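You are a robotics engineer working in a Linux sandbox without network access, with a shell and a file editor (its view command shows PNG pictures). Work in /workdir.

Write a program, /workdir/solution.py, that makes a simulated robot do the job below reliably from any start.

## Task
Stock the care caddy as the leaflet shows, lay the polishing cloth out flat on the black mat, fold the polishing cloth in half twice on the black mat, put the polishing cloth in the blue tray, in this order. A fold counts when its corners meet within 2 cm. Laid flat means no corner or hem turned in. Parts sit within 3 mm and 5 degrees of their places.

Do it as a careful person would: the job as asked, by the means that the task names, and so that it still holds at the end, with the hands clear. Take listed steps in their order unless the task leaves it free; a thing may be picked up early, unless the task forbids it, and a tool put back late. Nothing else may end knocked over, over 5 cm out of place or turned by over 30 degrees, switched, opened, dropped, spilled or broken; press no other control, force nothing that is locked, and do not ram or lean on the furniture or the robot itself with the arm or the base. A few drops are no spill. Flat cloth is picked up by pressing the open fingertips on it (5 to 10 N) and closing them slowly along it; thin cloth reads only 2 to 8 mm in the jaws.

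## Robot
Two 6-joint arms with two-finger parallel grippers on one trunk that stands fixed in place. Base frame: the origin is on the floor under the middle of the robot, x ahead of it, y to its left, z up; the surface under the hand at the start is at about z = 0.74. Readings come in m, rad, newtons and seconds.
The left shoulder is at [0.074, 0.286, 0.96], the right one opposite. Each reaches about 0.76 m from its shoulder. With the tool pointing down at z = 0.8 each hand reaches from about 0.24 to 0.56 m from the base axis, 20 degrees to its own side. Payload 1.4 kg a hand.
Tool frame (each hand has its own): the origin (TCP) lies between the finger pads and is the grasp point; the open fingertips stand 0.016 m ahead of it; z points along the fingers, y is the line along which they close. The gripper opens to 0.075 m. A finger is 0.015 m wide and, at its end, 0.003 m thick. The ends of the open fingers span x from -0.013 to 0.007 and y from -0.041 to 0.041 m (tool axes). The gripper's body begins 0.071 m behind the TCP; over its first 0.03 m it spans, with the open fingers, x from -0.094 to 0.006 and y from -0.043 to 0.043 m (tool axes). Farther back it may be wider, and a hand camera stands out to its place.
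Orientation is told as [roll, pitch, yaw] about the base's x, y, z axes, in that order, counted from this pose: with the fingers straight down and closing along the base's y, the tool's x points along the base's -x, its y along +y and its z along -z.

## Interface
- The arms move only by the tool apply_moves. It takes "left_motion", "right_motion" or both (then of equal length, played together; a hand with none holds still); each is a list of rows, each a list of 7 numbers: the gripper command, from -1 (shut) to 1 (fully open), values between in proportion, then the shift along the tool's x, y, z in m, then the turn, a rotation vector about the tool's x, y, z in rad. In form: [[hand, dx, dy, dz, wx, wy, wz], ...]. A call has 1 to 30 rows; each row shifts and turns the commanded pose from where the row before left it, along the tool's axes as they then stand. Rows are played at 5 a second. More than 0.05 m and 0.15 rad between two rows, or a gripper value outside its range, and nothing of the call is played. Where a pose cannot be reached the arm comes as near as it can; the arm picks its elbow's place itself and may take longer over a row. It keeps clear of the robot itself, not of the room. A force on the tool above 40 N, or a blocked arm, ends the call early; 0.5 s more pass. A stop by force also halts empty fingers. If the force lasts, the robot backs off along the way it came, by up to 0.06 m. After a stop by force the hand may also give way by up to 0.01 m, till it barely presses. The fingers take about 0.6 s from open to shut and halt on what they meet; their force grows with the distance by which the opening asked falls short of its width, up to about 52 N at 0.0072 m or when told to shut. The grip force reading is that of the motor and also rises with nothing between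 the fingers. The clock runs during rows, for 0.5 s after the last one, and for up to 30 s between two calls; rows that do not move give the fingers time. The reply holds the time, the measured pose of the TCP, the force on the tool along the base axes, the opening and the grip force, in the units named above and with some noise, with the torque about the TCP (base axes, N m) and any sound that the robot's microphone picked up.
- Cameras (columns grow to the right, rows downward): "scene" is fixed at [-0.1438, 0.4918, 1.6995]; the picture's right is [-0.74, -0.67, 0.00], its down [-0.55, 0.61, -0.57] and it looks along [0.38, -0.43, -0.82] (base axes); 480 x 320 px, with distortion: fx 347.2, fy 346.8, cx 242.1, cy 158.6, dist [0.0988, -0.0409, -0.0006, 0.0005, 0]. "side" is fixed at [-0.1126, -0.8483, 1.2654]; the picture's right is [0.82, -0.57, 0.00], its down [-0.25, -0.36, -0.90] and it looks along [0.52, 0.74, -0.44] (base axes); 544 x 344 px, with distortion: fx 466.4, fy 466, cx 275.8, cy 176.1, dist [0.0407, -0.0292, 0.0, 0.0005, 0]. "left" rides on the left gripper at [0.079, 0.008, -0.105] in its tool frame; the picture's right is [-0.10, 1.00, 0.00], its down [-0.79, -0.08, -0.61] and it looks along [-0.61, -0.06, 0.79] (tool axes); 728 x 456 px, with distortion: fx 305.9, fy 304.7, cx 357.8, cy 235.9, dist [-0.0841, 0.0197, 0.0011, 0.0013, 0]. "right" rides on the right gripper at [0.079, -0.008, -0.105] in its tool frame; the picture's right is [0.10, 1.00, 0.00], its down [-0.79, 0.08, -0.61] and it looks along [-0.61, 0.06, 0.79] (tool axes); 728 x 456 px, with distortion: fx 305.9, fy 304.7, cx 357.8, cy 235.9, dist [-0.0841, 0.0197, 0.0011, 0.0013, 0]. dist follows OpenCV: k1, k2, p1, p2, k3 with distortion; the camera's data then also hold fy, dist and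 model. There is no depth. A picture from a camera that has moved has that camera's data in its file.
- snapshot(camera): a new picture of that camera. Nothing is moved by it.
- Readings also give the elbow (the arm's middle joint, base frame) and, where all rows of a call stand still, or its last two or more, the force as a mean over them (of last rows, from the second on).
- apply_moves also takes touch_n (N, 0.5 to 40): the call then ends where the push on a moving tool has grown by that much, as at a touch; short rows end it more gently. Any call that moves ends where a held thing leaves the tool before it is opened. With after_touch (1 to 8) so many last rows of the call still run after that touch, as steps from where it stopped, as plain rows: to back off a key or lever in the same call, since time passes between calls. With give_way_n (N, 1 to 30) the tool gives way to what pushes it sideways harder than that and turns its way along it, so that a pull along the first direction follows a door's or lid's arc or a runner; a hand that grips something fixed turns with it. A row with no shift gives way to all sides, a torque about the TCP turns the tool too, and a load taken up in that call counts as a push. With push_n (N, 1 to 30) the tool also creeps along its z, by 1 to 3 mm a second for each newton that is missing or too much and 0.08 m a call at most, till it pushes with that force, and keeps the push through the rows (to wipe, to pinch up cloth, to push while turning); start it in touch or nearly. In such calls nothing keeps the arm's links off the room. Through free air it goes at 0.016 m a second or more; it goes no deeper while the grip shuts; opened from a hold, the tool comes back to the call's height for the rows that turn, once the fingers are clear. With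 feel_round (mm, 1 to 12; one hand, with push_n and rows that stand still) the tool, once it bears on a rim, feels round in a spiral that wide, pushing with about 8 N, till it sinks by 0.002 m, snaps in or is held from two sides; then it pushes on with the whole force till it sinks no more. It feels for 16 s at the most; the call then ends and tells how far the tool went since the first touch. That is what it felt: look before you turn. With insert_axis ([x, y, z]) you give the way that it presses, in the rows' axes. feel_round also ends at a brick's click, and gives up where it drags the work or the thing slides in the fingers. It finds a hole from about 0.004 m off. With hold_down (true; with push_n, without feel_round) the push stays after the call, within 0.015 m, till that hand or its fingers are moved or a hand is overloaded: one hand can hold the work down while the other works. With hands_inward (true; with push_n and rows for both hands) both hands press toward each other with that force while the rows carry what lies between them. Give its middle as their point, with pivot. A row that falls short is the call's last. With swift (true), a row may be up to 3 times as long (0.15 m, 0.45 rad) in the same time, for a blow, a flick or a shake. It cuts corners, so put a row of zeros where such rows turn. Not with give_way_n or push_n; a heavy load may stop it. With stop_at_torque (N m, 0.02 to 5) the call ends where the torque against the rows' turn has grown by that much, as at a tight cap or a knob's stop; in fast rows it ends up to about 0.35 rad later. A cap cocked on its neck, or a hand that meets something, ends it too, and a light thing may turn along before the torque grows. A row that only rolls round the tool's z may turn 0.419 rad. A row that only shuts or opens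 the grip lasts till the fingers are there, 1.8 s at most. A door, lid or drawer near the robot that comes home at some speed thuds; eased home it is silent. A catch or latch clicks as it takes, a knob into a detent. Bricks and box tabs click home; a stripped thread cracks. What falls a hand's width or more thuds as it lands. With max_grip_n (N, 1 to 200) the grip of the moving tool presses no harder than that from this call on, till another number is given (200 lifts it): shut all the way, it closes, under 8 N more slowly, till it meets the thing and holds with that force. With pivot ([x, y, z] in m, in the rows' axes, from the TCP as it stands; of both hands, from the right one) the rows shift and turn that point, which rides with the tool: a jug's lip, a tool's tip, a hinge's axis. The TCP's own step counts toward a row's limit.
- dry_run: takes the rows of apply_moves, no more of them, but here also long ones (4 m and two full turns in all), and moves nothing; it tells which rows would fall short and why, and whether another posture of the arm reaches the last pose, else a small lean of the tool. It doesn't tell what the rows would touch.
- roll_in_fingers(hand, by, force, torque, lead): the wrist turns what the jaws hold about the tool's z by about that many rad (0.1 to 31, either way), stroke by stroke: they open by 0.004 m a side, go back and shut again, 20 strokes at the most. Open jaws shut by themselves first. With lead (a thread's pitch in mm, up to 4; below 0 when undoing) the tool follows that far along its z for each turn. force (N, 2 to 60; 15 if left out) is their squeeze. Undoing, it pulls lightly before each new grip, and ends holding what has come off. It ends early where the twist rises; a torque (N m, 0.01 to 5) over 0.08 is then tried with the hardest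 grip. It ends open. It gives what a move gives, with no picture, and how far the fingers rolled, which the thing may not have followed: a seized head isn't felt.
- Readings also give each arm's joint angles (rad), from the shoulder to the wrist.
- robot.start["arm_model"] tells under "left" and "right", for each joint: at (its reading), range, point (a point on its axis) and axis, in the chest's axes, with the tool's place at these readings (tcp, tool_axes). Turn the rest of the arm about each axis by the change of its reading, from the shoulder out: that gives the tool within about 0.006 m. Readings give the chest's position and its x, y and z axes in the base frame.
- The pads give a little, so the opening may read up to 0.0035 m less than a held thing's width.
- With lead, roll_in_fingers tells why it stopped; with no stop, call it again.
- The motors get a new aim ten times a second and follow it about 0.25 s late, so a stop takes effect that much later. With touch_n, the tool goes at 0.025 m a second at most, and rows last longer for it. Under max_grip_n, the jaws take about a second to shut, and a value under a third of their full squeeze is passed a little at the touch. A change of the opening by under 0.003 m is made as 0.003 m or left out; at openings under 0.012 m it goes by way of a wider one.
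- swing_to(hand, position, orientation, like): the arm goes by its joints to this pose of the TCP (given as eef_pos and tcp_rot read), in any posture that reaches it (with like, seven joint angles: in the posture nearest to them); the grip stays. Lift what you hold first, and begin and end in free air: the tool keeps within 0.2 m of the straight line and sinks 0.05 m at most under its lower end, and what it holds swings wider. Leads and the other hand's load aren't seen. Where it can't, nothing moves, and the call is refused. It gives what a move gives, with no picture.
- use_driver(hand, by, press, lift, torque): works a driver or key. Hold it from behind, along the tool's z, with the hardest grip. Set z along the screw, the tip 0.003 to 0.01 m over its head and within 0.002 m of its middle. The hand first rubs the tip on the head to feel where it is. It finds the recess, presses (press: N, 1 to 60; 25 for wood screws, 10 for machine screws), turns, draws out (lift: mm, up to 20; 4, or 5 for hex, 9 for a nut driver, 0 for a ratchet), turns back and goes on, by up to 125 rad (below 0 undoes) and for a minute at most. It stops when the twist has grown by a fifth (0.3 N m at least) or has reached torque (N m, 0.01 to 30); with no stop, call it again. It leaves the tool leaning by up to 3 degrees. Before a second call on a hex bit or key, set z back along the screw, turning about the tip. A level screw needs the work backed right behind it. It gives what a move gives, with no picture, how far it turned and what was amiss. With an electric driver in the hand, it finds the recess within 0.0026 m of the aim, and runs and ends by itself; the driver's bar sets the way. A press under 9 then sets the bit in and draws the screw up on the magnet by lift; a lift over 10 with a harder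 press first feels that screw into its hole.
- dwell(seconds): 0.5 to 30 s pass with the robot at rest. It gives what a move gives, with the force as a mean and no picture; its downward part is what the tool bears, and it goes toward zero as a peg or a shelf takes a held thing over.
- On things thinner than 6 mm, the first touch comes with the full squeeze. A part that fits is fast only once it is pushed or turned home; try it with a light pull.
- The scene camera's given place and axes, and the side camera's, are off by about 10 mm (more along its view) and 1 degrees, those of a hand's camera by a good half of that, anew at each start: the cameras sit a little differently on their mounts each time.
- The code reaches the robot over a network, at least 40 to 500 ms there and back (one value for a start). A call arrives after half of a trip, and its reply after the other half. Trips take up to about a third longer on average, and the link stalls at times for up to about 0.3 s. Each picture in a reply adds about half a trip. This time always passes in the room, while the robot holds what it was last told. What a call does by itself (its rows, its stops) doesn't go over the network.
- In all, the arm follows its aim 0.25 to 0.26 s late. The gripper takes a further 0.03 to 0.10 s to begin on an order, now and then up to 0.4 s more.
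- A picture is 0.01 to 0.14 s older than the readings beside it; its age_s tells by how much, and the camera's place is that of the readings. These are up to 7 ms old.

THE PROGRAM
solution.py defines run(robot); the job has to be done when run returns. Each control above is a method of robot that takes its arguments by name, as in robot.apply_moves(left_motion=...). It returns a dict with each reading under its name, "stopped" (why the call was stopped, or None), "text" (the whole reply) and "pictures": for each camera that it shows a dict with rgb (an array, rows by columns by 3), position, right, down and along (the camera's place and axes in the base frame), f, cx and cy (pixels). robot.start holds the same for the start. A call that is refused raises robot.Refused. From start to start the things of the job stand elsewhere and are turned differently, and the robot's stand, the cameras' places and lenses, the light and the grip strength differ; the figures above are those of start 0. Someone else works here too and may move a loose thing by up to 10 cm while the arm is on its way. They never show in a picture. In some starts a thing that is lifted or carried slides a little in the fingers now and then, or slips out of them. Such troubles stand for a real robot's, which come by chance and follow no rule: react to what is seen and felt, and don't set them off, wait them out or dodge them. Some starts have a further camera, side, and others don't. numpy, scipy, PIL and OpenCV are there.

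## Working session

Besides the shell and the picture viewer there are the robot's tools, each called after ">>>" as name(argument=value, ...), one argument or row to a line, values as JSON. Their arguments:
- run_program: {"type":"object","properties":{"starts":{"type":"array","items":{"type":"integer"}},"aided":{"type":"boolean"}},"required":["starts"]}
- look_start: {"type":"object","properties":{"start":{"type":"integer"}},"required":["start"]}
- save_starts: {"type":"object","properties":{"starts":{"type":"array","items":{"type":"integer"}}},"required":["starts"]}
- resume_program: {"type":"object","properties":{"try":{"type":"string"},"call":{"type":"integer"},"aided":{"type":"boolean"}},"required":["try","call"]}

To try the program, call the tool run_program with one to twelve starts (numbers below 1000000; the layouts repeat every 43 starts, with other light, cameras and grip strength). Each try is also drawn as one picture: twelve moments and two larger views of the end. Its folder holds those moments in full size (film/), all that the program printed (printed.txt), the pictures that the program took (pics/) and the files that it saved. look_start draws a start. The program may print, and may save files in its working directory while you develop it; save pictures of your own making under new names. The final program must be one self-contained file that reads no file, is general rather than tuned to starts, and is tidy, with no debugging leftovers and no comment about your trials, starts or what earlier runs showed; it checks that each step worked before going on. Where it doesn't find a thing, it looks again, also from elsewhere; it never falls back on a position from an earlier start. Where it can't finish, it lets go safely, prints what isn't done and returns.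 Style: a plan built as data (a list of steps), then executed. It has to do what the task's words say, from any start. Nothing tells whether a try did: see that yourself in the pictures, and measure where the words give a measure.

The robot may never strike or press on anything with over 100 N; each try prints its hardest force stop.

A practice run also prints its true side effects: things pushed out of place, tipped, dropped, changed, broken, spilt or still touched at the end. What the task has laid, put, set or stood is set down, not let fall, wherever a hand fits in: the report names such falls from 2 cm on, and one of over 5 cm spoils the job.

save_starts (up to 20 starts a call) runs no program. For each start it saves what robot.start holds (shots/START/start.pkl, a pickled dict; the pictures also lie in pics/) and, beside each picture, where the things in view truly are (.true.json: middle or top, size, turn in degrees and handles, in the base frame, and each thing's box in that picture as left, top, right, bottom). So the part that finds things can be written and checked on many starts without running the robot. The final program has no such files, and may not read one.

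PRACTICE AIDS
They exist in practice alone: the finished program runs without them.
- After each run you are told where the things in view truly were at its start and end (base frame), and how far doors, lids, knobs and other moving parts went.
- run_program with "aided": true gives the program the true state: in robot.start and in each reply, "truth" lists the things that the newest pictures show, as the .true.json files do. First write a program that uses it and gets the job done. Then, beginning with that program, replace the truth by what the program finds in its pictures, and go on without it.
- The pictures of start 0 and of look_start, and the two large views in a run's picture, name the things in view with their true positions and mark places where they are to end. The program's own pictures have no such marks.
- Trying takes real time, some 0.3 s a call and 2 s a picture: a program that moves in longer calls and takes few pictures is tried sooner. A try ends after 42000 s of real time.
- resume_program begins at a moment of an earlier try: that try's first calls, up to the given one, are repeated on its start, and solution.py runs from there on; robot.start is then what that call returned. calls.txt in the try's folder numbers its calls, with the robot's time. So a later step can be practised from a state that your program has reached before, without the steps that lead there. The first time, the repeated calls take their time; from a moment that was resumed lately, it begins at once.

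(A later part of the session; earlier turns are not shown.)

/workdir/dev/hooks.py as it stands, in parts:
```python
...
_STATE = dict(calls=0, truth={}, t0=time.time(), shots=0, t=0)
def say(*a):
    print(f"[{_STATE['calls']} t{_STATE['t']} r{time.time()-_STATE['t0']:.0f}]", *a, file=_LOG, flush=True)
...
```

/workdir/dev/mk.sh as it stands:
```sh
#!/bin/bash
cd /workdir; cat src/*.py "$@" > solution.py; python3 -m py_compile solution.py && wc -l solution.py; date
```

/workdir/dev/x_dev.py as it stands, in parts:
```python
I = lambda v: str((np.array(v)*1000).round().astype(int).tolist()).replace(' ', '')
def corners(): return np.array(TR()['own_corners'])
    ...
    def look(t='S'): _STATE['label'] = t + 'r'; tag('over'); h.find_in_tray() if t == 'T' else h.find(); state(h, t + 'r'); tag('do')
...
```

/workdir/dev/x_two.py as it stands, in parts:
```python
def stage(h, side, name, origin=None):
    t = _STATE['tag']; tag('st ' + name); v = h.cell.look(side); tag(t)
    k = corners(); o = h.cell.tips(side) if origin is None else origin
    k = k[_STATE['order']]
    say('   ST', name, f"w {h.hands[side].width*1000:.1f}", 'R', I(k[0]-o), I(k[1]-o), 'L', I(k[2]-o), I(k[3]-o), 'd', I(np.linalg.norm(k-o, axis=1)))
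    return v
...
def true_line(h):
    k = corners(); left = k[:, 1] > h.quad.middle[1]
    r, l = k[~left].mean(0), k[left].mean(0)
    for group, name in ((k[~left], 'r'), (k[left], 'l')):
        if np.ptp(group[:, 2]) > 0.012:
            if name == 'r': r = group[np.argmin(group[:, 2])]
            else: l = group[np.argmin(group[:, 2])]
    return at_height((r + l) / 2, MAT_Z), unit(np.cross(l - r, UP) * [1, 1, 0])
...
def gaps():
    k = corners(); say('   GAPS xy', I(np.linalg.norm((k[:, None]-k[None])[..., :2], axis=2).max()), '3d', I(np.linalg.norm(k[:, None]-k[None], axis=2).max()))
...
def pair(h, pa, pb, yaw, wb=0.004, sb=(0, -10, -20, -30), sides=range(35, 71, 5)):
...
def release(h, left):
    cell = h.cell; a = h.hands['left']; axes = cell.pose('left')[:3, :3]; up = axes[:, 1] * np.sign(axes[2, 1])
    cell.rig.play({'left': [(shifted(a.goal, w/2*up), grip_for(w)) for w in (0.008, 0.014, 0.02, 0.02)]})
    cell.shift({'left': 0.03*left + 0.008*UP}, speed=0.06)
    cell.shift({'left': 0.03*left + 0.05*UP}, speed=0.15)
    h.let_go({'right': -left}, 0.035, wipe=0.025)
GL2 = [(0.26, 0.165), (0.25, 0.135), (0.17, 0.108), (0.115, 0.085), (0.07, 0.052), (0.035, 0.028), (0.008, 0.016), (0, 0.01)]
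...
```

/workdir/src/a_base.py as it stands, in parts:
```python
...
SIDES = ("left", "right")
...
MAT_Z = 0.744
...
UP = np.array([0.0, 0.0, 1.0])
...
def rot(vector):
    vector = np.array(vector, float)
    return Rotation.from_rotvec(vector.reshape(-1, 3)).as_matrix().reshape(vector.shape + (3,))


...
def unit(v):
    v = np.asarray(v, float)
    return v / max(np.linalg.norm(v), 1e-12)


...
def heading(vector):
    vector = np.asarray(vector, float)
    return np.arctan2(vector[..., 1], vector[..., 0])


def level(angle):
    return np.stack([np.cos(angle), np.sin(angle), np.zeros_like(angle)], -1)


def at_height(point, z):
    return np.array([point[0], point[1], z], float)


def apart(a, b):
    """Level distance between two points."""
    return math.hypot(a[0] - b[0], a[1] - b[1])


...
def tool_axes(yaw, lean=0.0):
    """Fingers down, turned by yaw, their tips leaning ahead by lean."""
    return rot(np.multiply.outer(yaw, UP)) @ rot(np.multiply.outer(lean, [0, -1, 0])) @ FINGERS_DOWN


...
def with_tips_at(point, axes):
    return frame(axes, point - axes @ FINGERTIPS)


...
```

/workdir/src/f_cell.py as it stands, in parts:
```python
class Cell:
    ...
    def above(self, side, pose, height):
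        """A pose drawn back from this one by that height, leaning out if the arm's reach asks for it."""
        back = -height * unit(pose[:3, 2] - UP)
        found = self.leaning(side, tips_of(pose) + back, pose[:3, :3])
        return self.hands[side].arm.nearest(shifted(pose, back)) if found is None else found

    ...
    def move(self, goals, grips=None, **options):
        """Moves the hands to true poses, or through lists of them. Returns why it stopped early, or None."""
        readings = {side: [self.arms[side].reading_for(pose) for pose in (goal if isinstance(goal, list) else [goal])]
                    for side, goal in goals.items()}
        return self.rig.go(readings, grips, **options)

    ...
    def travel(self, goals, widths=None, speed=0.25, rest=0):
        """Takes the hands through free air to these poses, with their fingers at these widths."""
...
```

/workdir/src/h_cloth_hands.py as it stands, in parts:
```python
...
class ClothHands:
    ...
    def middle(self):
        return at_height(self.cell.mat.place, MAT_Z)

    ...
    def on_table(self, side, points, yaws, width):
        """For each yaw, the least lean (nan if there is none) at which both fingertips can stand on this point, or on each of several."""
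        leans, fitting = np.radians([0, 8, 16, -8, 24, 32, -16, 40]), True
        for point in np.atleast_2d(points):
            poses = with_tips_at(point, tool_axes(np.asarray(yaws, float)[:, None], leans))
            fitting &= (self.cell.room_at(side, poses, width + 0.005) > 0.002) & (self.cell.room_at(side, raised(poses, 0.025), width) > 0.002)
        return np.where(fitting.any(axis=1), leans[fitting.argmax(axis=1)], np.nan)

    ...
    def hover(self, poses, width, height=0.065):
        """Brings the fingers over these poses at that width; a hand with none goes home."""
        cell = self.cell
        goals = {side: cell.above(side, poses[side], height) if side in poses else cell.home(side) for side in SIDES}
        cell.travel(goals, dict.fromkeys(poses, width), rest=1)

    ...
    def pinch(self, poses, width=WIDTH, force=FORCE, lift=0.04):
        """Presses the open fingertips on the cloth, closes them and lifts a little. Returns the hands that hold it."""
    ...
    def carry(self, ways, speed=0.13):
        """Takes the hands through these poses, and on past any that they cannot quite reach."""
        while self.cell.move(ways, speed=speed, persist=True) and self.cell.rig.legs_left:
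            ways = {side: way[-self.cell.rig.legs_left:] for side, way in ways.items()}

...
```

```bash
cd /workdir; cat dev/hooks.py dev/x_dev.py; cat dev/st.py; cat dev/ls.sh; cat src/g_cloth_sight.py
```

```text
# ---------------- development hooks ----------------
import pickle, time, os, sys, traceback
np.set_printoptions(precision=3, suppress=True, linewidth=200)
_LOG = open('log.txt', 'w')
_STATE = dict(calls=0, truth={}, t0=time.time(), shots=0, t=0)
def say(*a):
    print(f"[{_STATE['calls']} t{_STATE['t']} r{time.time()-_STATE['t0']:.0f}]", *a, file=_LOG, flush=True)
def TR(name='polishing cloth'):
    return _STATE['truth'].get(name)
class Spy:
    def __init__(self, robot):
        self._r = robot; self.start = robot.start; self.Refused = robot.Refused
        _STATE['truth'].update({t['name']: t for t in robot.start.get('truth', [])})
    def __getattr__(self, name):
        f = getattr(self._r, name)
        def call(**kw):
            r = f(**kw); _STATE['calls'] += 1; _STATE['t'] = r.get('t', _STATE['t'])
            _STATE['truth'].update({t['name']: t for t in r.get('truth', [])})
            odd = {k: v for k, v in r.items() if k not in ('text', 'truth', 'pictures', 't', 'taken') and not k.startswith(('left_', 'right_', 'chest')) and 'joints allow' not in k and k != 'stops so far' and v is not None}
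            if odd and name != 'dry_run': say('   note', name, {k: v for k, v in kw.items() if 'motion' not in k}, str(odd)[:330])
            if name == 'dry_run' and 'short' in r['text']: print(_STATE['calls'], 'DRY', {k: v for k, v in odd.items()}, file=_CALLS, flush=True)
            return r
        return call
    def __getstate__(self): return dict(start=self.start)
    def __setstate__(self, d): self.__dict__.update(d); self._r = None
_look = Cell.look
def _spy_look(self, side, *a, **k):
    v = _look(self, side, *a, **k); _STATE['shots'] += 1
    os.makedirs('views', exist_ok=True)
    v.name = f"{_STATE['calls']:03d}_{side}"
    d = {k: x for k, x in v.__dict__.items() if k not in ('images', 'hidden', 'rgb')}
    d['png'] = cv2.imencode('.png', v.rgb)[1]; d['hid'] = np.packbits(v.hidden); d['truth'] = dict(_STATE['truth']); d['tag'] = _STATE.get('tag')
    d['tools'] = {s: self.pose(s) for s in SIDES}; d['widths'] = {s: self.hands[s].width for s in SIDES}; d['mat'] = None if self.mat is None else self.mat.place
    pickle.dump(d, open(f'views/{v.name}.pkl', 'wb'))
    return v
Cell.look = _spy_look
def tag(t): _STATE['tag'] = t
_CALLS = open('calls.log', 'w')
_take = Rig.take
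def _spy_take(self, reply):
    r = _take(self, reply); c = _STATE.get('cell')
    if c: print(_STATE['calls'], _STATE['t'], sys._getframe(2).f_code.co_name, *[f"{s[0]} tips {((c.tips(s) - MAT_Z*UP)*1000).round().astype(int).tolist()} aim {((h.aim - h.pose)[:3, 3]*1000).round().astype(int).tolist()} F {h.force.round(1).tolist()} w {h.width*1000:.1f} tilt {c.pose(s)[2, 1]*1000:.0f} |".replace(', ', ',') for s, h in self.hands.items()], file=_CALLS, flush=True)
    return r
Rig.take = _spy_take
_cell = Cell.__init__
def _spy_cell(self, robot): _cell(self, robot); _STATE['cell'] = self
Cell.__init__ = _spy_cell

I = lambda v: str((np.array(v)*1000).round().astype(int).tolist()).replace(' ', '')
def corners(): return np.array(TR()['own_corners'])
def label(g):
    if not isinstance(g, Grasp) or not TR(): return g if not isinstance(g, Grasp) else '?'
    d = np.linalg.norm((corners() - g.tip)[:, :2], axis=1); return f"{np.argmin(d)}{'' if np.sort(d)[1] > 0.035 else '+'}" if d.min() < 0.022 else '-'
def short_trace(): return ' | '.join(l.strip()[-70:] for l in traceback.format_exc().splitlines() if ('File' in l and 'solution' in l) or 'Error' in l)[-500:]
def state(h, t):
    if h.quad is None: return
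    k = corners(); D = np.linalg.norm(k[:, None]-k[None], axis=2); f, q = h.seen, h.quad; more = ''
    if f.area > 0.06 or t[0] != 'S':
        ids = [int(np.argmin(np.linalg.norm(k-p, axis=1))) for p in q.corners]
        more = f"sides {I(q.sides)} fill {q.fill:.3f} dent {I(q.dent)} yaw {math.degrees(q.yaw):.0f} "
        if t[0] == 'S': more += f"off {I((q.middle-h.best_place())[:2])} miss {I(q.missing)} blunt {I(q.blunt)} true {I([(k[i]-p)@w for i, p, w in zip(ids, q.corners, q.inwards)])} z {I(k[ids, 2]-0.744)}"
        else: more += f"box {I(q.box)} mat {int(h.on_mat())} MEET " + str({f'{i}{j}': int(D[i, j]*1000) for i in range(4) for j in range(i) if D[i, j] < 0.12}).replace(' ', '').replace("'", '')
        if t[0] == 'T': more += f" tray {I(np.abs(h.in_tray_axes(f.outline)).max(0))} mid {I(h.in_tray_axes(f.middle))} top {TR()['top_z']}"
    say('STATE', t, f"open {TR()['lies_open']} area {f.area:.4f}", more); checkpoint(h.cell, h)
def checkpoint(c, h=None):
    os.makedirs('ck', exist_ok=True)
    st = {k: v for k, v in c.rig.robot.start.items() if k != 'pictures'}
    if not os.path.exists('ck/start.pkl'): pickle.dump(dict(st, pictures={s: c.rig.robot.start['pictures'][s] for s in SIDES}), open('ck/start.pkl', 'wb'))
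    more = dict(things={n: (type(t).__name__, t.__dict__) for n, t in c.room.things.items()}, tray=c.tray.place, caddy=c.caddy.place)
    k = _STATE['stocking']; more['loose'] = [p.name for p in k.loose]; more['poses'] = {p.name: v for p, v in k.poses.items()}
    pickle.dump(dict(hands={s: {k: v for k, v in h.__dict__.items() if k != 'arm'} for s, h in c.hands.items()}, errors={s: a.errors for s, a in c.arms.items()},
                     sightings=pickle.dumps([]), mat=c.mat.place, truth=dict(_STATE['truth']), calls=_STATE['calls'], **more), open(f"ck/{_STATE['calls']}.pkl", 'wb'))
def parts_by_truth(c):
    for p in PARTS:
        if TR(p.name): c.room.things[p.name] = p.post(standing(at_height(TR(p.name)['centre'], TR(p.name)['foot_top_z'][0])))
_KINDS = {'lay the': 'S', 'find the polishing': 'S', 'fold the polishing cloth in half again': 'G', 'fold the': 'F', 'put the': 'T'}
def kind(step): return next((v for k, v in _KINDS.items() if step.name.startswith(k)), None)
def begin(step):
    _STATE['n'] = _STATE.get('n', -1) + (kind(step) is not None); _STATE['label'] = f"{kind(step)}{_STATE['n']}" if kind(step) else ''
    tag(('over ' if step.name.startswith('find the pol') else 'do ') + _STATE['label'] if kind(step) else 'survey' if step.name.startswith('find') else 'stock')
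def tag(t): _STATE['tag'] = 'over ' + _STATE['label'] if t == 'over' else t
def after(step):
    if kind(step) and TR(): state(_STATE['cloth'], _STATE['label'])
    elif not kind(step) and _STATE['cell'].caddy is not None: checkpoint(_STATE['cell'])
_WORDS = next((l.split()[1:] for l in open('/workdir/dev/resume.txt') if l.strip() and l.split()[0] == os.path.basename(os.getcwd())[:3]), [])
def first_step(plan):
    c, h, k = _STATE['cell'], plan[6].actions[0][1].__self__, plan[1].put_down.__self__; _STATE.update(cloth=h, stocking=k)
    if _WORDS == ['cloth']:
        tag('survey'); c.survey(); parts_by_truth(c); return 6
    if not _WORDS: return 0
    d = pickle.load(open(f'/workdir/runs/{_WORDS[0]}/ck/{_WORDS[1]}.pkl', 'rb'))
    for s in SIDES: 'probe' in _WORDS[2] or c.hands[s].__dict__.update(d['hands'][s]); c.arms[s].errors = d['errors'][s]
    c.mat, c.tray, c.caddy = Mat(d['mat']), Tray(d['tray']), Caddy(d['caddy']); _STATE['truth'] = d['truth']; _STATE['calls'] = d['calls']
    for n, (cls, x) in d['things'].items(): t = globals()[cls].__new__(globals()[cls]); t.__dict__.update(x); c.room.things[n] = t
    if 'loose' in d: k.loose = [p for p in PARTS if p.name in d['loose']]; k.poses = {p: d['poses'][p.name] for p in PARTS if p.name in d['poses']}
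    def look(t='S'): _STATE['label'] = t + 'r'; tag('over'); h.find_in_tray() if t == 'T' else h.find(); state(h, t + 'r'); tag('do')
    def upto(n): del plan[n:]
    for n in ' '.join(_WORDS[2:]).split(';'):
        try: result = eval(n, dict(globals(), c=c, h=h, k=k, look=look, plan=plan, upto=upto))
        except Exception: say('ERROR', short_trace()); result = None
    return result if type(result) is int else len(plan)
def probe(h, places):
    c = h.cell; x, y, _ = h.middle
    c.travel({side: c.stance(side, [max(x - 0.06, 0.27), y + hand.sign * 0.21, 1.06], -hand.sign * 0.9) for side, hand in h.hands.items()}, dict.fromkeys(SIDES, OPEN_WIDTH), rest=1)
    class Done(Exception): pass
    def stop(poses, *a): raise Done(str({s: (round(math.degrees(heading(p[:3, 1]))) - 90, round(math.degrees(math.acos(-p[2, 2])))) for s, p in poses.items()}))
    h.hover = stop
    for dx, dy, yaw in places:
        q = h.quad = Quad.__new__(Quad); q.yaw = math.radians(yaw); q.middle = h.best_place() + [dx, dy, 0.003]
        q.corners = q.middle + 0.2 * level(q.yaw + np.radians([-135, -45, 45, 135]))
        try: h.fold_once()
        except Done as e: say('ok', dx, dy, yaw, e)
        except Hindered as e: say('no', dx, dy, yaw)
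class Enough(Exception): pass
def tent(h):
    if not TR(): return
    k0 = _STATE.get('k0', corners()); ids = [int(np.argmin(np.linalg.norm(k0-p, axis=1))) for p in h.quad.corners]; ahead = level(h.quad.yaw); t = _STATE['tag']; tag('tent'); out = []
    for s in SIDES:
        f = h.close_up(s, h.quad.middle, 0.24); e = h.HEMS[s]; k = corners(); tips = h.cell.tips(s); ee = [ids[i] for i in e]
        o = f.outline - tips; near = np.abs(o @ np.cross(UP, ahead) + 0.035*h.hands[s].sign) < 0.015; x = o[near] @ ahead
        seen = -(np.median(x[x > 0.06]) + np.median(x[x < -0.06])) / 2
        out.append(f"{s[0]} w {h.hands[s].width*1000:.1f} seen a {seen*1000:.1f} span {np.ptp(x)*1000:.0f} true shift {((k[ee]-k0[ee]).mean(0) @ ahead)*1000:.1f} tips off {((tips - _STATE['hem'][s]) @ ahead)*1000:.1f}")
    say('   TENT', *out); tag(t)
    if _STATE.get('enough'): raise Enough
_hem_middle = Folding.hem_middle
def _spy_hem(h, s):
    m = _hem_middle(h, s); _STATE.setdefault('hem', {})[s] = m
    if TR(): _STATE['k0'] = corners()
    return m + _STATE.get('e', {}).get(s, 0) * level(h.quad.yaw)
Folding.hem_middle = _spy_hem
def f1(h, W, el=0, er=0, enough=True, **k):
    h.HEM_WIDTH = W / 1000; _STATE.update(e=dict(left=el/1000, right=er/1000), enough=enough); h.__dict__.update(k)
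    with contextlib.suppress(Enough): h.fold_once()
_run = run
def run(robot):
    robot = Spy(robot)
    if len(_WORDS) > 1: robot.start = pickle.load(open(f'/workdir/runs/{_WORDS[0]}/ck/start.pkl', 'rb'))
    try: _run(robot)
    except Exception: say('CRASH', short_trace())
    say('END')
"""st.py run_start ... : stage views and the last top view, one row a run"""
from lib import *
ims=[];labs=[];C=0
for r in sys.argv[1:]:
    vs=sorted(views(f'runs/{r}',''),key=lambda v:int(v.name.split('_')[0])); n=len(ims)
    for v in vs:
        if str(v.tag).startswith('st') and v.tag[3:] not in os.environ.get('X','').split():
            ims.append(marked(v)[::-1,::-1][:,136:592].copy()); labs.append(f"{r[:3]} {v.tag}")
    g=[v for v in vs if str(v.tag).startswith('over')]; g=[v for v in g if v.tag==g[-1].tag][-2:]
    ims.append(drawtop(g,g[-1].truth['polishing cloth']['centre'],float(os.environ.get('H',0.13)),tips=False)); labs.append(r); C=max(C,len(ims)-n)
show(ims,int(os.environ.get('C',C)),int(os.environ.get('W',240)),labs)
#!/bin/bash
# dev/ls.sh RUN [starts...]
r=$1; shift; cd /workdir/runs
for d in $( [ $# -gt 0 ] && for s in "$@"; do echo ${r}_start$s; done || ls -d ${r}_start*); do echo "== $d"; grep -v "${X:-no plan\|note\|mat \[}" $d/log.txt | sed 's/np.float64//g; s/np.int64//g; s/ r[0-9]*\]/]/; s/STATE //; s/ t[0-9.]*\]/]/' | cut -c1-${N:-210}; done


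class Tip:
    """A pointed place on the cloth's outline, the way into the cloth from it, and the chance that it is a corner."""

    def __init__(self, point, inward, index, chance=1.0):
        self.point, self.inward, self.index, self.chance = point, inward, index, chance


class Footprint:
    """The cloth as seen from above, put together from pictures."""

    def __init__(self, views, centre, half, z, things=(), step=0.001, walls=()):
        self.grid, self.step = level_grid([*centre[:2], 0], (half, half), step, z), step
        lowest = np.full(self.grid.shape[:2], np.inf, np.float32)
        for view in views:
            pixels = view.project(self.grid)
            hidden = np.any([view.hidden] + [view.covered_by(thing.corners(), 4) for thing in things], axis=0)
            seen = sample((~hidden).astype(np.float32), pixels) > 0.99
            lowest = np.where(seen, np.minimum(lowest, sample(view.cached(clothiness), pixels)), lowest)
        for wall in walls:
            lowest[wall.distance(self.grid) < 0] = 0
        self.known = np.isfinite(lowest)
        mask = cv2.morphologyEx((self.known & (lowest > 1)).astype(np.uint8), cv2.MORPH_OPEN, None)
        count, labels, stats, _ = cv2.connectedComponentsWithStats(mask)
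        self.area, self.middle, self.outline, self.free = 0.0, np.array(centre), np.zeros((0, 3)), np.zeros(0, bool)
        if count > 1:
            self.mask = ndimage.binary_fill_holes(labels == 1 + np.argmax(stats[1:, cv2.CC_STAT_AREA]))
            self.area = self.mask.sum() * step ** 2
            self.middle = self.grid[self.mask].mean(axis=0)
            self.trace()

    def trace(self):
        """The outline, anticlockwise at even steps, and which of its points are truly the cloth's edge."""
        contour = max(cv2.findContours(self.mask.astype(np.uint8), cv2.RETR_EXTERNAL, cv2.CHAIN_APPROX_NONE)[0], key=len)[:, 0]
        free = ndimage.binary_erosion(self.known, iterations=3)[contour[:, 1], contour[:, 0]]
        points = ndimage.gaussian_filter1d(self.grid[contour[:, 1], contour[:, 0]], 1.0, axis=0, mode="wrap")
        if np.cross(points - self.middle, np.roll(points, -1, axis=0) - self.middle)[:, 2].sum() < 0:
            points, free = points[::-1], free[::-1]
        run = np.r_[0, np.cumsum(np.linalg.norm(np.diff(points, axis=0, append=points[:1]), axis=1))]
        at = np.arange(0, run[-1], self.step)
        self.outline = np.column_stack([np.interp(at, run, np.r_[column, column[0]]) for column in points.T])
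        self.free = np.interp(at, run, np.r_[free, free[0]]) > 0.99

    def at(self, index):
        return self.outline[index % len(self.outline)]

    def straight_run(self, index, way, tolerance=0.004):
        """For how many steps the outline runs straight on from a point."""
        best = 0
        for length in range(20, min(320, len(self.outline) // 2), 5):
            piece = self.at(index + way * np.arange(3, length))
            if np.ptp(piece @ np.cross(UP, unit(piece[-1] - piece[0]))) > tolerance + 0.02 * length * self.step:
                break
            best = length
        return best

    def tips(self, span=22, widest=2.3):
        if len(self.outline) < 6 * span:
            return []
        back, ahead = (np.roll(self.outline, k, axis=0) - self.outline for k in (span, -span))
        angles = np.arctan2(np.cross(ahead, back)[:, 2], np.sum(ahead * back, axis=1)) % (2 * math.pi)
        sharpest = angles == ndimage.minimum_filter1d(angles, 2 * span + 1, mode="wrap")
        clear = ndimage.minimum_filter1d(self.free, span + 1, mode="wrap")
        found = []
        for i in np.flatnonzero(sharpest & clear & (angles < widest)):
            inward = unit(unit(back[i]) + unit(ahead[i]))
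            index = i - 8 + np.argmin(self.at(i + np.arange(-8, 9)) @ inward)
            around = self.mask[np.linalg.norm(self.grid - self.at(index), axis=2) < 0.05].mean()
            odds = math.exp(3.8 - 15.5 * around - 2.6 * max(angles[i] - 1.7, 0) + 34 * self.area)
            found.append(Tip(self.at(index), inward, index, odds / (1 + odds)))
        return found

    def hem_chance(self, first, second):
        """The chance that two tips are the ends of one hem."""
        length, count = apart(first.point, second.point), len(self.outline)
        run = abs(wrap(first.index - second.index, count)) * self.step
        beside = (self.outline - first.point) @ np.cross(UP, unit(second.point - first.point))
        odds = 4 * first.chance * second.chance * math.exp(
            -18 * min(beside.max(), -beside.min()) - 40 * max(run - 0.3, 0) - 10 * max(0.26 - length, 0) - 89 * max(length - 0.285, 0))
        return odds / (1 + odds)

    def corner(self, near, inward):
        """Where the two hems that run toward a place would meet, or None if they are not both in view."""
        offsets, meeting = self.outline[self.free] - near, np.array(near)
        hems = [rot(turn * UP) @ inward for turn in (math.pi / 4, -math.pi / 4)]
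        for along, across in (hems, hems[::-1]):
            on_hem = (np.abs(offsets @ along - 0.065) < 0.03) & (np.abs(offsets @ across) < 0.03)
            if on_hem.sum() < 12:
                return None
            meeting += np.median(offsets[on_hem] @ across) * across
        return meeting

    def bluntness(self, near, inward, depth=0.01):
        """How much seems cut off the square corner near a place."""
        offsets = self.grid[self.mask] - near
        within = offsets[np.linalg.norm(offsets, axis=1) < 0.06] @ inward
        return np.sum(within < within.min() + depth) * self.step ** 2 / (2 * depth) - depth / 2 if len(within) else 0.06

    def outermost(self, near, outward, within=0.045):
        """The point of the cloth's edge near a place that lies farthest in a direction, or None if it is not in view."""
        close = np.flatnonzero(np.linalg.norm((self.outline - near)[:, :2], axis=1) < within)
        index = close[np.argmax(self.outline[close] @ outward)] if len(close) else None
        return self.outline[index] if index is not None and self.free[index] and apart(self.outline[index], near) < within - 0.003 else None


class Quad:
    """The four straight sides that best fit a footprint; its corners go anticlockwise from the near right one."""

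    def __init__(self, footprint):
        outline = footprint.outline
        box = cv2.boxPoints(cv2.minAreaRect((outline[:, :2] * 1000).astype(np.float32))) / 1000
        box = np.column_stack([box, outline[:4, 2]])
        box = box[np.argsort(heading(box - box.mean(axis=0)))]
        lines, self.dent = [], 0.0
        for start, end, last in zip(box, np.roll(box, -1, axis=0), np.roll(box, 1, axis=0)):
            along, across = [(outline - start) @ way / (way @ way) for way in (end - start, last - start)]
            on_side = (np.abs(along - 0.5) < 0.36) & (across < 0.5)
            slope, offset = np.polyfit(along[on_side], across[on_side], 1) if on_side.sum() > 10 else (0, 0)
            lines.append(np.cross(*[at_height(start + s * (end - start) + (offset + slope * s) * (last - start), 1) for s in (0, 1)]))
            self.dent = max(self.dent, np.max((across - offset - slope * along)[on_side], initial=0) * apart(start, last))
        meetings = np.cross(lines, np.roll(lines, 1, axis=0))
        self.corners = np.array([at_height(point / point[2], box[0, 2]) for point in meetings])
        self.middle = self.corners.mean(axis=0)
        edges = np.roll(self.corners, -1, axis=0) - self.corners
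        self.sides = np.linalg.norm(edges, axis=1)
        self.inwards = np.array([unit(unit(after) - unit(before)) for after, before in zip(edges, np.roll(edges, 1, axis=0))])
        self.missing = np.array([np.min((outline - corner) @ inward) for corner, inward in zip(self.corners, self.inwards)])
        self.blunt = np.array([footprint.bluntness(corner, inward) for corner, inward in zip(self.corners, self.inwards)])
        self.yaw = heading(edges[0] - edges[2] + np.cross(edges[1] - edges[3], UP))
        self.size = np.array([self.sides[::2].mean(), self.sides[1::2].mean()])
        self.box = np.array([apart(*box[:2]), apart(*box[1:3])])
        self.fill = footprint.area / self.box.prod()


def clothiness(rgb):
    """Over 1 where the picture shows the yellow cloth."""
    yellow = yellowness(rgb)
    logs = log_colours(rgb)
    tint = np.median(np.append(yellow[(np.abs(yellow) < 0.25) & (np.abs(greenness(rgb)) < 0.1)], 0.0))
    glare = np.clip((np.exp(logs[..., :2].min(axis=2)) - 215) / 30, 0, 1)
    needed = 0.30 - 0.24 * glare
    return (np.minimum((yellow - tint) / needed, 3) * (logs[..., 0] > logs[..., 1] - 0.1)).astype(np.float32)
```

```bash
cd /workdir; cat >> dev/x_two.py <<'EOF'
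def f11(h, s1=20, W1=50, F1=8.0, up=14, over=0, W2=55, F2=10.0, s2=11, lay=GL2, e=0, eb=0, sides=range(50, 71, 5)):
    cell, quad = h.cell, h.quad
    k = corners(); _STATE['order'] = np.lexsort((-k[:, 2], k[:, 1] > quad.middle[1]))
    side = 'left'; edge, ahead = true_line(h); left = np.cross(UP, ahead); yaw = heading(ahead)
    D = quad.size[0] - (s1 + s2)/1000 - 0.003
    pa = edge + (D + s2/1000) * ahead + e/1000*left
    lean = h.on_table(side, pa, [yaw], W1/1000)[0]
    pose = with_tips_at(pa, tool_axes(yaw, lean))
    h.hover({side: pose}, W1/1000)
    h.pinch({side: pose}, W1/1000, F1, up/1000); say('   w', I(h.hands[side].width), 'lean', lean); stage(h, side, 'A')
    A, B = pair(h, pa + up/1000*UP - over/1000*left, pa - D*ahead, yaw, W2/1000, (0,), sides)
    cell.move({side: A}, speed=0.08, persist=True)
    cell.travel({'right': cell.above('right', B, 0.07)}, {'right': W2/1000}, rest=1); stage(h, 'right', 'over', pa)
    k0 = corners()[_STATE['order']]; r, l = k0[1], k0[3]; mid = at_height((r + l) / 2, MAT_Z)
    ahead2 = unit(np.cross(l - r, UP) * [1, 1, 0]); pb = pa - D*ahead; left2 = np.cross(UP, ahead2)
    pb = pb + ((mid - pb) @ left2 + eb/1000) * left2
    say('   b', I((pb - pa) @ left), 'turn', round(math.degrees(heading(ahead2) - yaw)), 'gathered', I(0.283 - apart(r, l)))
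    B = with_tips_at(pb, rot((heading(ahead2) - yaw) * UP) @ B[:3, :3])
    h.pinch({'right': B}, W2/1000, F2, up/1000); k = corners()[_STATE['order']]
    say('   w', I(h.hands['left'].width), I(h.hands['right'].width))
    centre = (pa + pb)/2; end = np.clip(0.0, h.middle[1] + 0.1, h.middle[1] + 0.12) - centre[1]; yaw2 = heading(pa - pb)
    path = [(0, 0.035, yaw2), (0, 0.08, yaw2/2), ((end - lay[0][0])/2, 0.13, 0)] + [(end - b, z, 0.0) for b, z in lay]
    ways = [pair(h, centre + [0, y, z + 0.002] + (D/2 - 0.001)*level(t), centre + [0, y, z] - D/2*level(t), t) for y, z, t in path]; _STATE.pop('pairs')
    def go(a, b): h.carry({s: [w[i] for w in ways[a:b]] for i, s in enumerate(SIDES)})
    go(0, 1); stage(h, 'right', 'tent'); go(1, 4); stage(h, 'right', 'hang'); go(4, None); stage(h, 'right', 'laid')
    release(h, level(math.pi/2)); stage(h, 'right', 'end', corners().mean(0)); gaps()
EOF
cat >> dev/resume.txt <<'EOF'
098 055_start31 168 look('F');f11(h,e=4);look('G')
099 055_start9 158 look('F');f11(h,e=4);look('G')
100 055_start10 102 look('F');f11(h,e=4,W1=36);look('G')
EOF
dev/mk.sh dev/hooks.py dev/x_dev.py dev/x_two.py
```

```text
3158 solution.py
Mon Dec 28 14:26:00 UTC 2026
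```

>>> resume_program(
  try="055_start31",
  call=168,
  aided=true,
)

```text
start 31: the program ran to its end; ended at 340 s after 42 calls; force stops 0; side effects: none; picture: runs/098_start31/film.png
truly, at the start (base frame, m): floor oil bottle middle [0.402, -0.193, 0.79], turned 108.0 degrees; beeswax jar middle [0.538, -0.387, 0.76], turned -135.0 degrees; felt buffer middle [0.457, -0.274, 0.764], turned -87.0 degrees; light stain pot middle [0.346, -0.372, 0.763], turned 152.0 degrees; dark stain pot middle [0.325, -0.162, 0.763], turned -75.0 degrees; polishing cloth middle [0.611, 0.411, 0.758], its own corners [[0.573, 0.403, 0.741], [0.624, 0.319, 0.741], [0.551, 0.38, 0.741], [0.675, 0.527, 0.744]], 23% lying open; black mat top [0.503, 0.08, 0.744], turned -90.0 degrees; tray top [0.447, 0.4, 0.744], turned -96.0 degrees; yellow lead middle [0.381, -0.56, 0.743]; yellow plug middle [0.48, -0.53, 0.747], turned -90.0 degrees; yellow plug middle [0.48, -0.59, 0.747], turned -90.0 degrees; blue tray middle [0.447, 0.4, 0.75], turned -96.0 degrees; red plug middle [0.48, -0.674, 0.747], turned -90.0 degrees; gypsum cube middle [0.573, -0.598, 0.775], turned -90.0 degrees; care caddy middle [0.573, -0.245, 0.753], turned -90.0 degrees; cement cube middle [0.573, -0.676, 0.775], turned -90.0 degrees
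truly, at the end (base frame, m): floor oil bottle middle [0.402, -0.193, 0.79], turned 108.0 degrees; beeswax jar middle [0.538, -0.387, 0.76], turned -135.0 degrees; felt buffer middle [0.457, -0.274, 0.764], turned -87.0 degrees; light stain pot middle [0.346, -0.372, 0.763], turned 152.0 degrees; dark stain pot middle [0.325, -0.162, 0.763], turned -75.0 degrees; polishing cloth middle [0.453, 0.13, 0.749], its own corners [[0.39, 0.061, 0.745], [0.378, 0.088, 0.746], [0.374, 0.066, 0.758], [0.378, 0.068, 0.752]], 26% lying open; black mat top [0.503, 0.08, 0.744], turned -90.0 degrees; tray top [0.447, 0.4, 0.744], turned -96.0 degrees; blue tray middle [0.447, 0.4, 0.75], turned -96.0 degrees; care caddy middle [0.573, -0.245, 0.753], turned -90.0 degrees; leaflet middle [0.792, -0.157, 0.873], turned -99.0 degrees
```

>>> resume_program(
  try="055_start9",
  call=158,
  aided=true,
)

```text
start 9: the program ran to its end; ended at 334 s after 38 calls; force stops 0; side effects: none; picture: runs/099_start9/film.png
truly, at the start (base frame, m): floor oil bottle middle [0.324, -0.547, 0.79], turned -156.0 degrees; beeswax jar middle [0.315, -0.471, 0.76], turned 107.0 degrees; felt buffer middle [0.333, -0.379, 0.764], turned -130.0 degrees; light stain pot middle [0.252, -0.58, 0.763], turned 94.0 degrees; dark stain pot middle [0.256, -0.387, 0.763], turned 142.0 degrees; polishing cloth middle [0.548, 0.21, 0.762], its own corners [[0.517, 0.223, 0.741], [0.555, 0.114, 0.741], [0.501, 0.158, 0.741], [0.605, 0.262, 0.741]], 19% lying open; black mat top [0.403, -0.12, 0.744], turned -90.0 degrees; tray top [0.329, 0.221, 0.744], turned -88.0 degrees; care caddy middle [0.473, -0.445, 0.753], turned -90.0 degrees; blue tray middle [0.329, 0.221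, 0.75], turned -88.0 degrees
truly, at the end (base frame, m): floor oil bottle middle [0.324, -0.547, 0.79], turned -156.0 degrees; beeswax jar middle [0.315, -0.471, 0.76], turned 107.0 degrees; felt buffer middle [0.333, -0.379, 0.764], turned -130.0 degrees; light stain pot middle [0.252, -0.58, 0.763], turned 94.0 degrees; dark stain pot middle [0.256, -0.387, 0.763], turned 142.0 degrees; polishing cloth middle [0.374, -0.037, 0.75], its own corners [[0.281, -0.089, 0.745], [0.303, -0.096, 0.745], [0.294, -0.072, 0.745], [0.294, -0.064, 0.761]], 28% lying open; black mat top [0.403, -0.12, 0.744], turned -90.0 degrees; tray top [0.329, 0.221, 0.744], turned -88.0 degrees; blue tray middle [0.329, 0.221, 0.75], turned -88.0 degrees; care caddy middle [0.473, -0.445, 0.753], turned -90.0 degrees
```

>>> resume_program(
  try="055_start10",
  call=102,
  aided=true,
)

```text
start 10: the program ran to its end; ended at 227 s after 41 calls; force stops 0; side effects: none; picture: runs/100_start10/film.png
truly, at the start (base frame, m): floor oil bottle middle [0.415, -0.574, 0.79], turned 154.0 degrees; beeswax jar middle [0.33, -0.544, 0.76], turned 46.0 degrees; felt buffer middle [0.315, -0.364, 0.764], turned -82.0 degrees; light stain pot middle [0.391, -0.47, 0.763], turned 41.0 degrees; dark stain pot middle [0.294, -0.432, 0.763], turned -51.0 degrees; polishing cloth middle [0.607, 0.242, 0.761], its own corners [[0.564, 0.253, 0.741], [0.574, 0.16, 0.741], [0.548, 0.187, 0.785], [0.707, 0.316, 0.741]], 24% lying open; black mat top [0.453, -0.12, 0.744], turned -90.0 degrees; tray top [0.402, 0.21, 0.744], turned -79.0 degrees; blue tray middle [0.402, 0.21, 0.75], turned -79.0 degrees; yellow lead middle [0.331, -0.76, 0.743]; yellow plug middle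 [0.43, -0.73, 0.747], turned -90.0 degrees; care caddy middle [0.523, -0.445, 0.753], turned -90.0 degrees; yellow plug middle [0.43, -0.79, 0.747], turned -90.0 degrees
truly, at the end (base frame, m): floor oil bottle middle [0.415, -0.574, 0.79], turned 154.0 degrees; beeswax jar middle [0.33, -0.544, 0.76], turned 46.0 degrees; felt buffer middle [0.315, -0.364, 0.764], turned -82.0 degrees; light stain pot middle [0.391, -0.47, 0.763], turned 41.0 degrees; dark stain pot middle [0.294, -0.432, 0.763], turned -51.0 degrees; polishing cloth middle [0.398, -0.067, 0.754], its own corners [[0.322, -0.117, 0.745], [0.305, -0.113, 0.745], [0.302, -0.102, 0.748], [0.381, -0.08, 0.745]], 28% lying open; black mat top [0.453, -0.12, 0.744], turned -90.0 degrees; tray top [0.402, 0.21, 0.744], turned -79.0 degrees; blue tray middle [0.402, 0.21, 0.75], turned -79.0 degrees; care caddy middle [0.523, -0.445, 0.753], turned -90.0 degrees
```

```bash
cd /workdir; for r in 098 099 100; do dev/ls.sh $r; done; W=230 ./py dev/st.py 098_start31 099_start9 100_start10
```

```text
== 098_start31
[171] Fr open 0.5 area 0.0421 sides [144,292,144,289] fill 0.983 dent 1 yaw -3 box [146,293] mat 1 MEET {10:7,32:5}
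[180]    w 4 lean 0.13962634015954636
[181]    ST A w 3.6 R [-105,-136,0] [-102,-133,-3] L [-85,147,-7] [-88,141,-6] d [172,168,169,166]
[184]    ST over w 55.0 R [-109,-121,10] [-106,-121,7] L [-81,147,2] [-85,140,3] d [164,162,168,164]
[184]    b 5 turn -2 gathered 21
[193]    w 4 4
[195]    ST tent w 3.6 R [-23,-100,-18] [-19,-101,-21] L [13,119,-26] [6,110,-26] d [104,105,123,113]
[197]    ST hang w 3.6 R [-20,-11,-111] [-7,-7,-118] L [7,19,-133] [-10,26,-111] d [113,118,134,114]
[199]    ST laid w 3.6 R [-25,-103,-9] [-21,-102,-12] L [-8,-110,-17] [-18,-82,-17] d [106,105,112,86]
[206]    ST end w 34.6 R [-7,-4,8] [-3,-2,2] L [9,-10,-5] [-1,17,-4] d [11,4,15,17]
[206]    GAPS xy 29 3d 29
[210] Gr open 0.26 area 0.0210 sides [146,142,142,147] fill 0.961 dent 1 yaw -7 box [147,148] mat 1 MEET {10:29,20:21,21:25,30:15,31:20,32:7}
[210] END
== 099_start9
[161] Fr open 0.5 area 0.0434 sides [146,293,149,289] fill 0.984 dent 1 yaw -0 box [150,294] mat 1 MEET {21:7,30:16}
[168]    w 5 lean 0.2792526803190927
[169]    ST A w 5.1 R [-97,-143,7] [-95,-148,-8] L [-94,134,-1] [-92,137,-8] d [173,176,164,165]
[172]    ST over w 55.1 R [-98,-131,15] [-95,-149,1] L [-97,132,9] [-95,135,1] d [164,177,164,165]
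[172]    b -6 turn 0 gathered -1
[179]    w 3 2
[181]    ST tent w 2.4 R [-13,-92,-22] [-18,-109,-34] L [-10,105,-26] [-5,115,-34] d [95,115,109,120]
[183]    ST hang w 2.4 R [-10,-32,-92] [-11,-22,-115] L [3,29,-114] [13,-3,-132] d [98,117,117,132]
[185]    ST laid w 2.4 R [-18,-87,2] [-27,-112,-13] L [-18,-94,-13] [-5,-116,-13] d [89,116,97,117]
[192]    ST end w 35.1 R [1,16,12] [-12,-9,-4] L [1,8,-4] [10,-16,-4] d [20,15,9,19]
[192]    GAPS xy 33 3d 37
[196] Gr open 0.28 area 0.0224 sides [157,164,145,140] fill 0.904 dent 9 yaw -15 box [156,159] mat 1 MEET {10:23,20:21,21:25,30:32,31:36,32:17}
[196] END
== 100_start10
[105] Fr open 0.5 area 0.0425 sides [146,290,146,291] fill 0.972 dent 4 yaw -2 box [150,292] mat 1 MEET {21:1,30:17}
[115]    w 0 lean 0.4188790204786391
[116]    ST A w 0.0 R [-122,-142,-5] [-123,-142,-6] L [-87,139,7] [-90,143,-4] d [188,188,164,169]
[119]    ST over w 55.0 R [-121,-145,5] [-123,-145,3] L [-87,136,17] [-90,140,7] d [189,190,163,167]
[119]    b -4 turn -6 gathered -4
[126]    w 0 8
[128]    ST tent w 8.4 R [-38,-109,-29] [-36,-114,-32] L [-1,109,-24] [0,122,-29] d [119,124,111,125]
[130]    ST hang w 8.4 R [-21,-7,-124] [-37,9,-126] L [-5,20,-112] [-28,10,-126] d [126,132,114,129]
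[132]    ST laid w 8.5 R [-46,-115,-6] [-47,-114,-9] L [27,-79,-11] [-30,-117,-11] d [124,124,84,121]
[139]    ST end w 34.7 R [-26,1,2] [-23,-10,-1] L [53,23,-1] [-6,-14,-1] d [26,25,58,15]
[139]    GAPS xy 83 3d 83
[143] Gr open 0.28 area 0.0228 sides [137,154,158,159] fill 0.919 dent 6 yaw -29 box [155,160] mat 1 MEET {10:17,20:25,21:11,30:69,31:82,32:82}
[143] END
```

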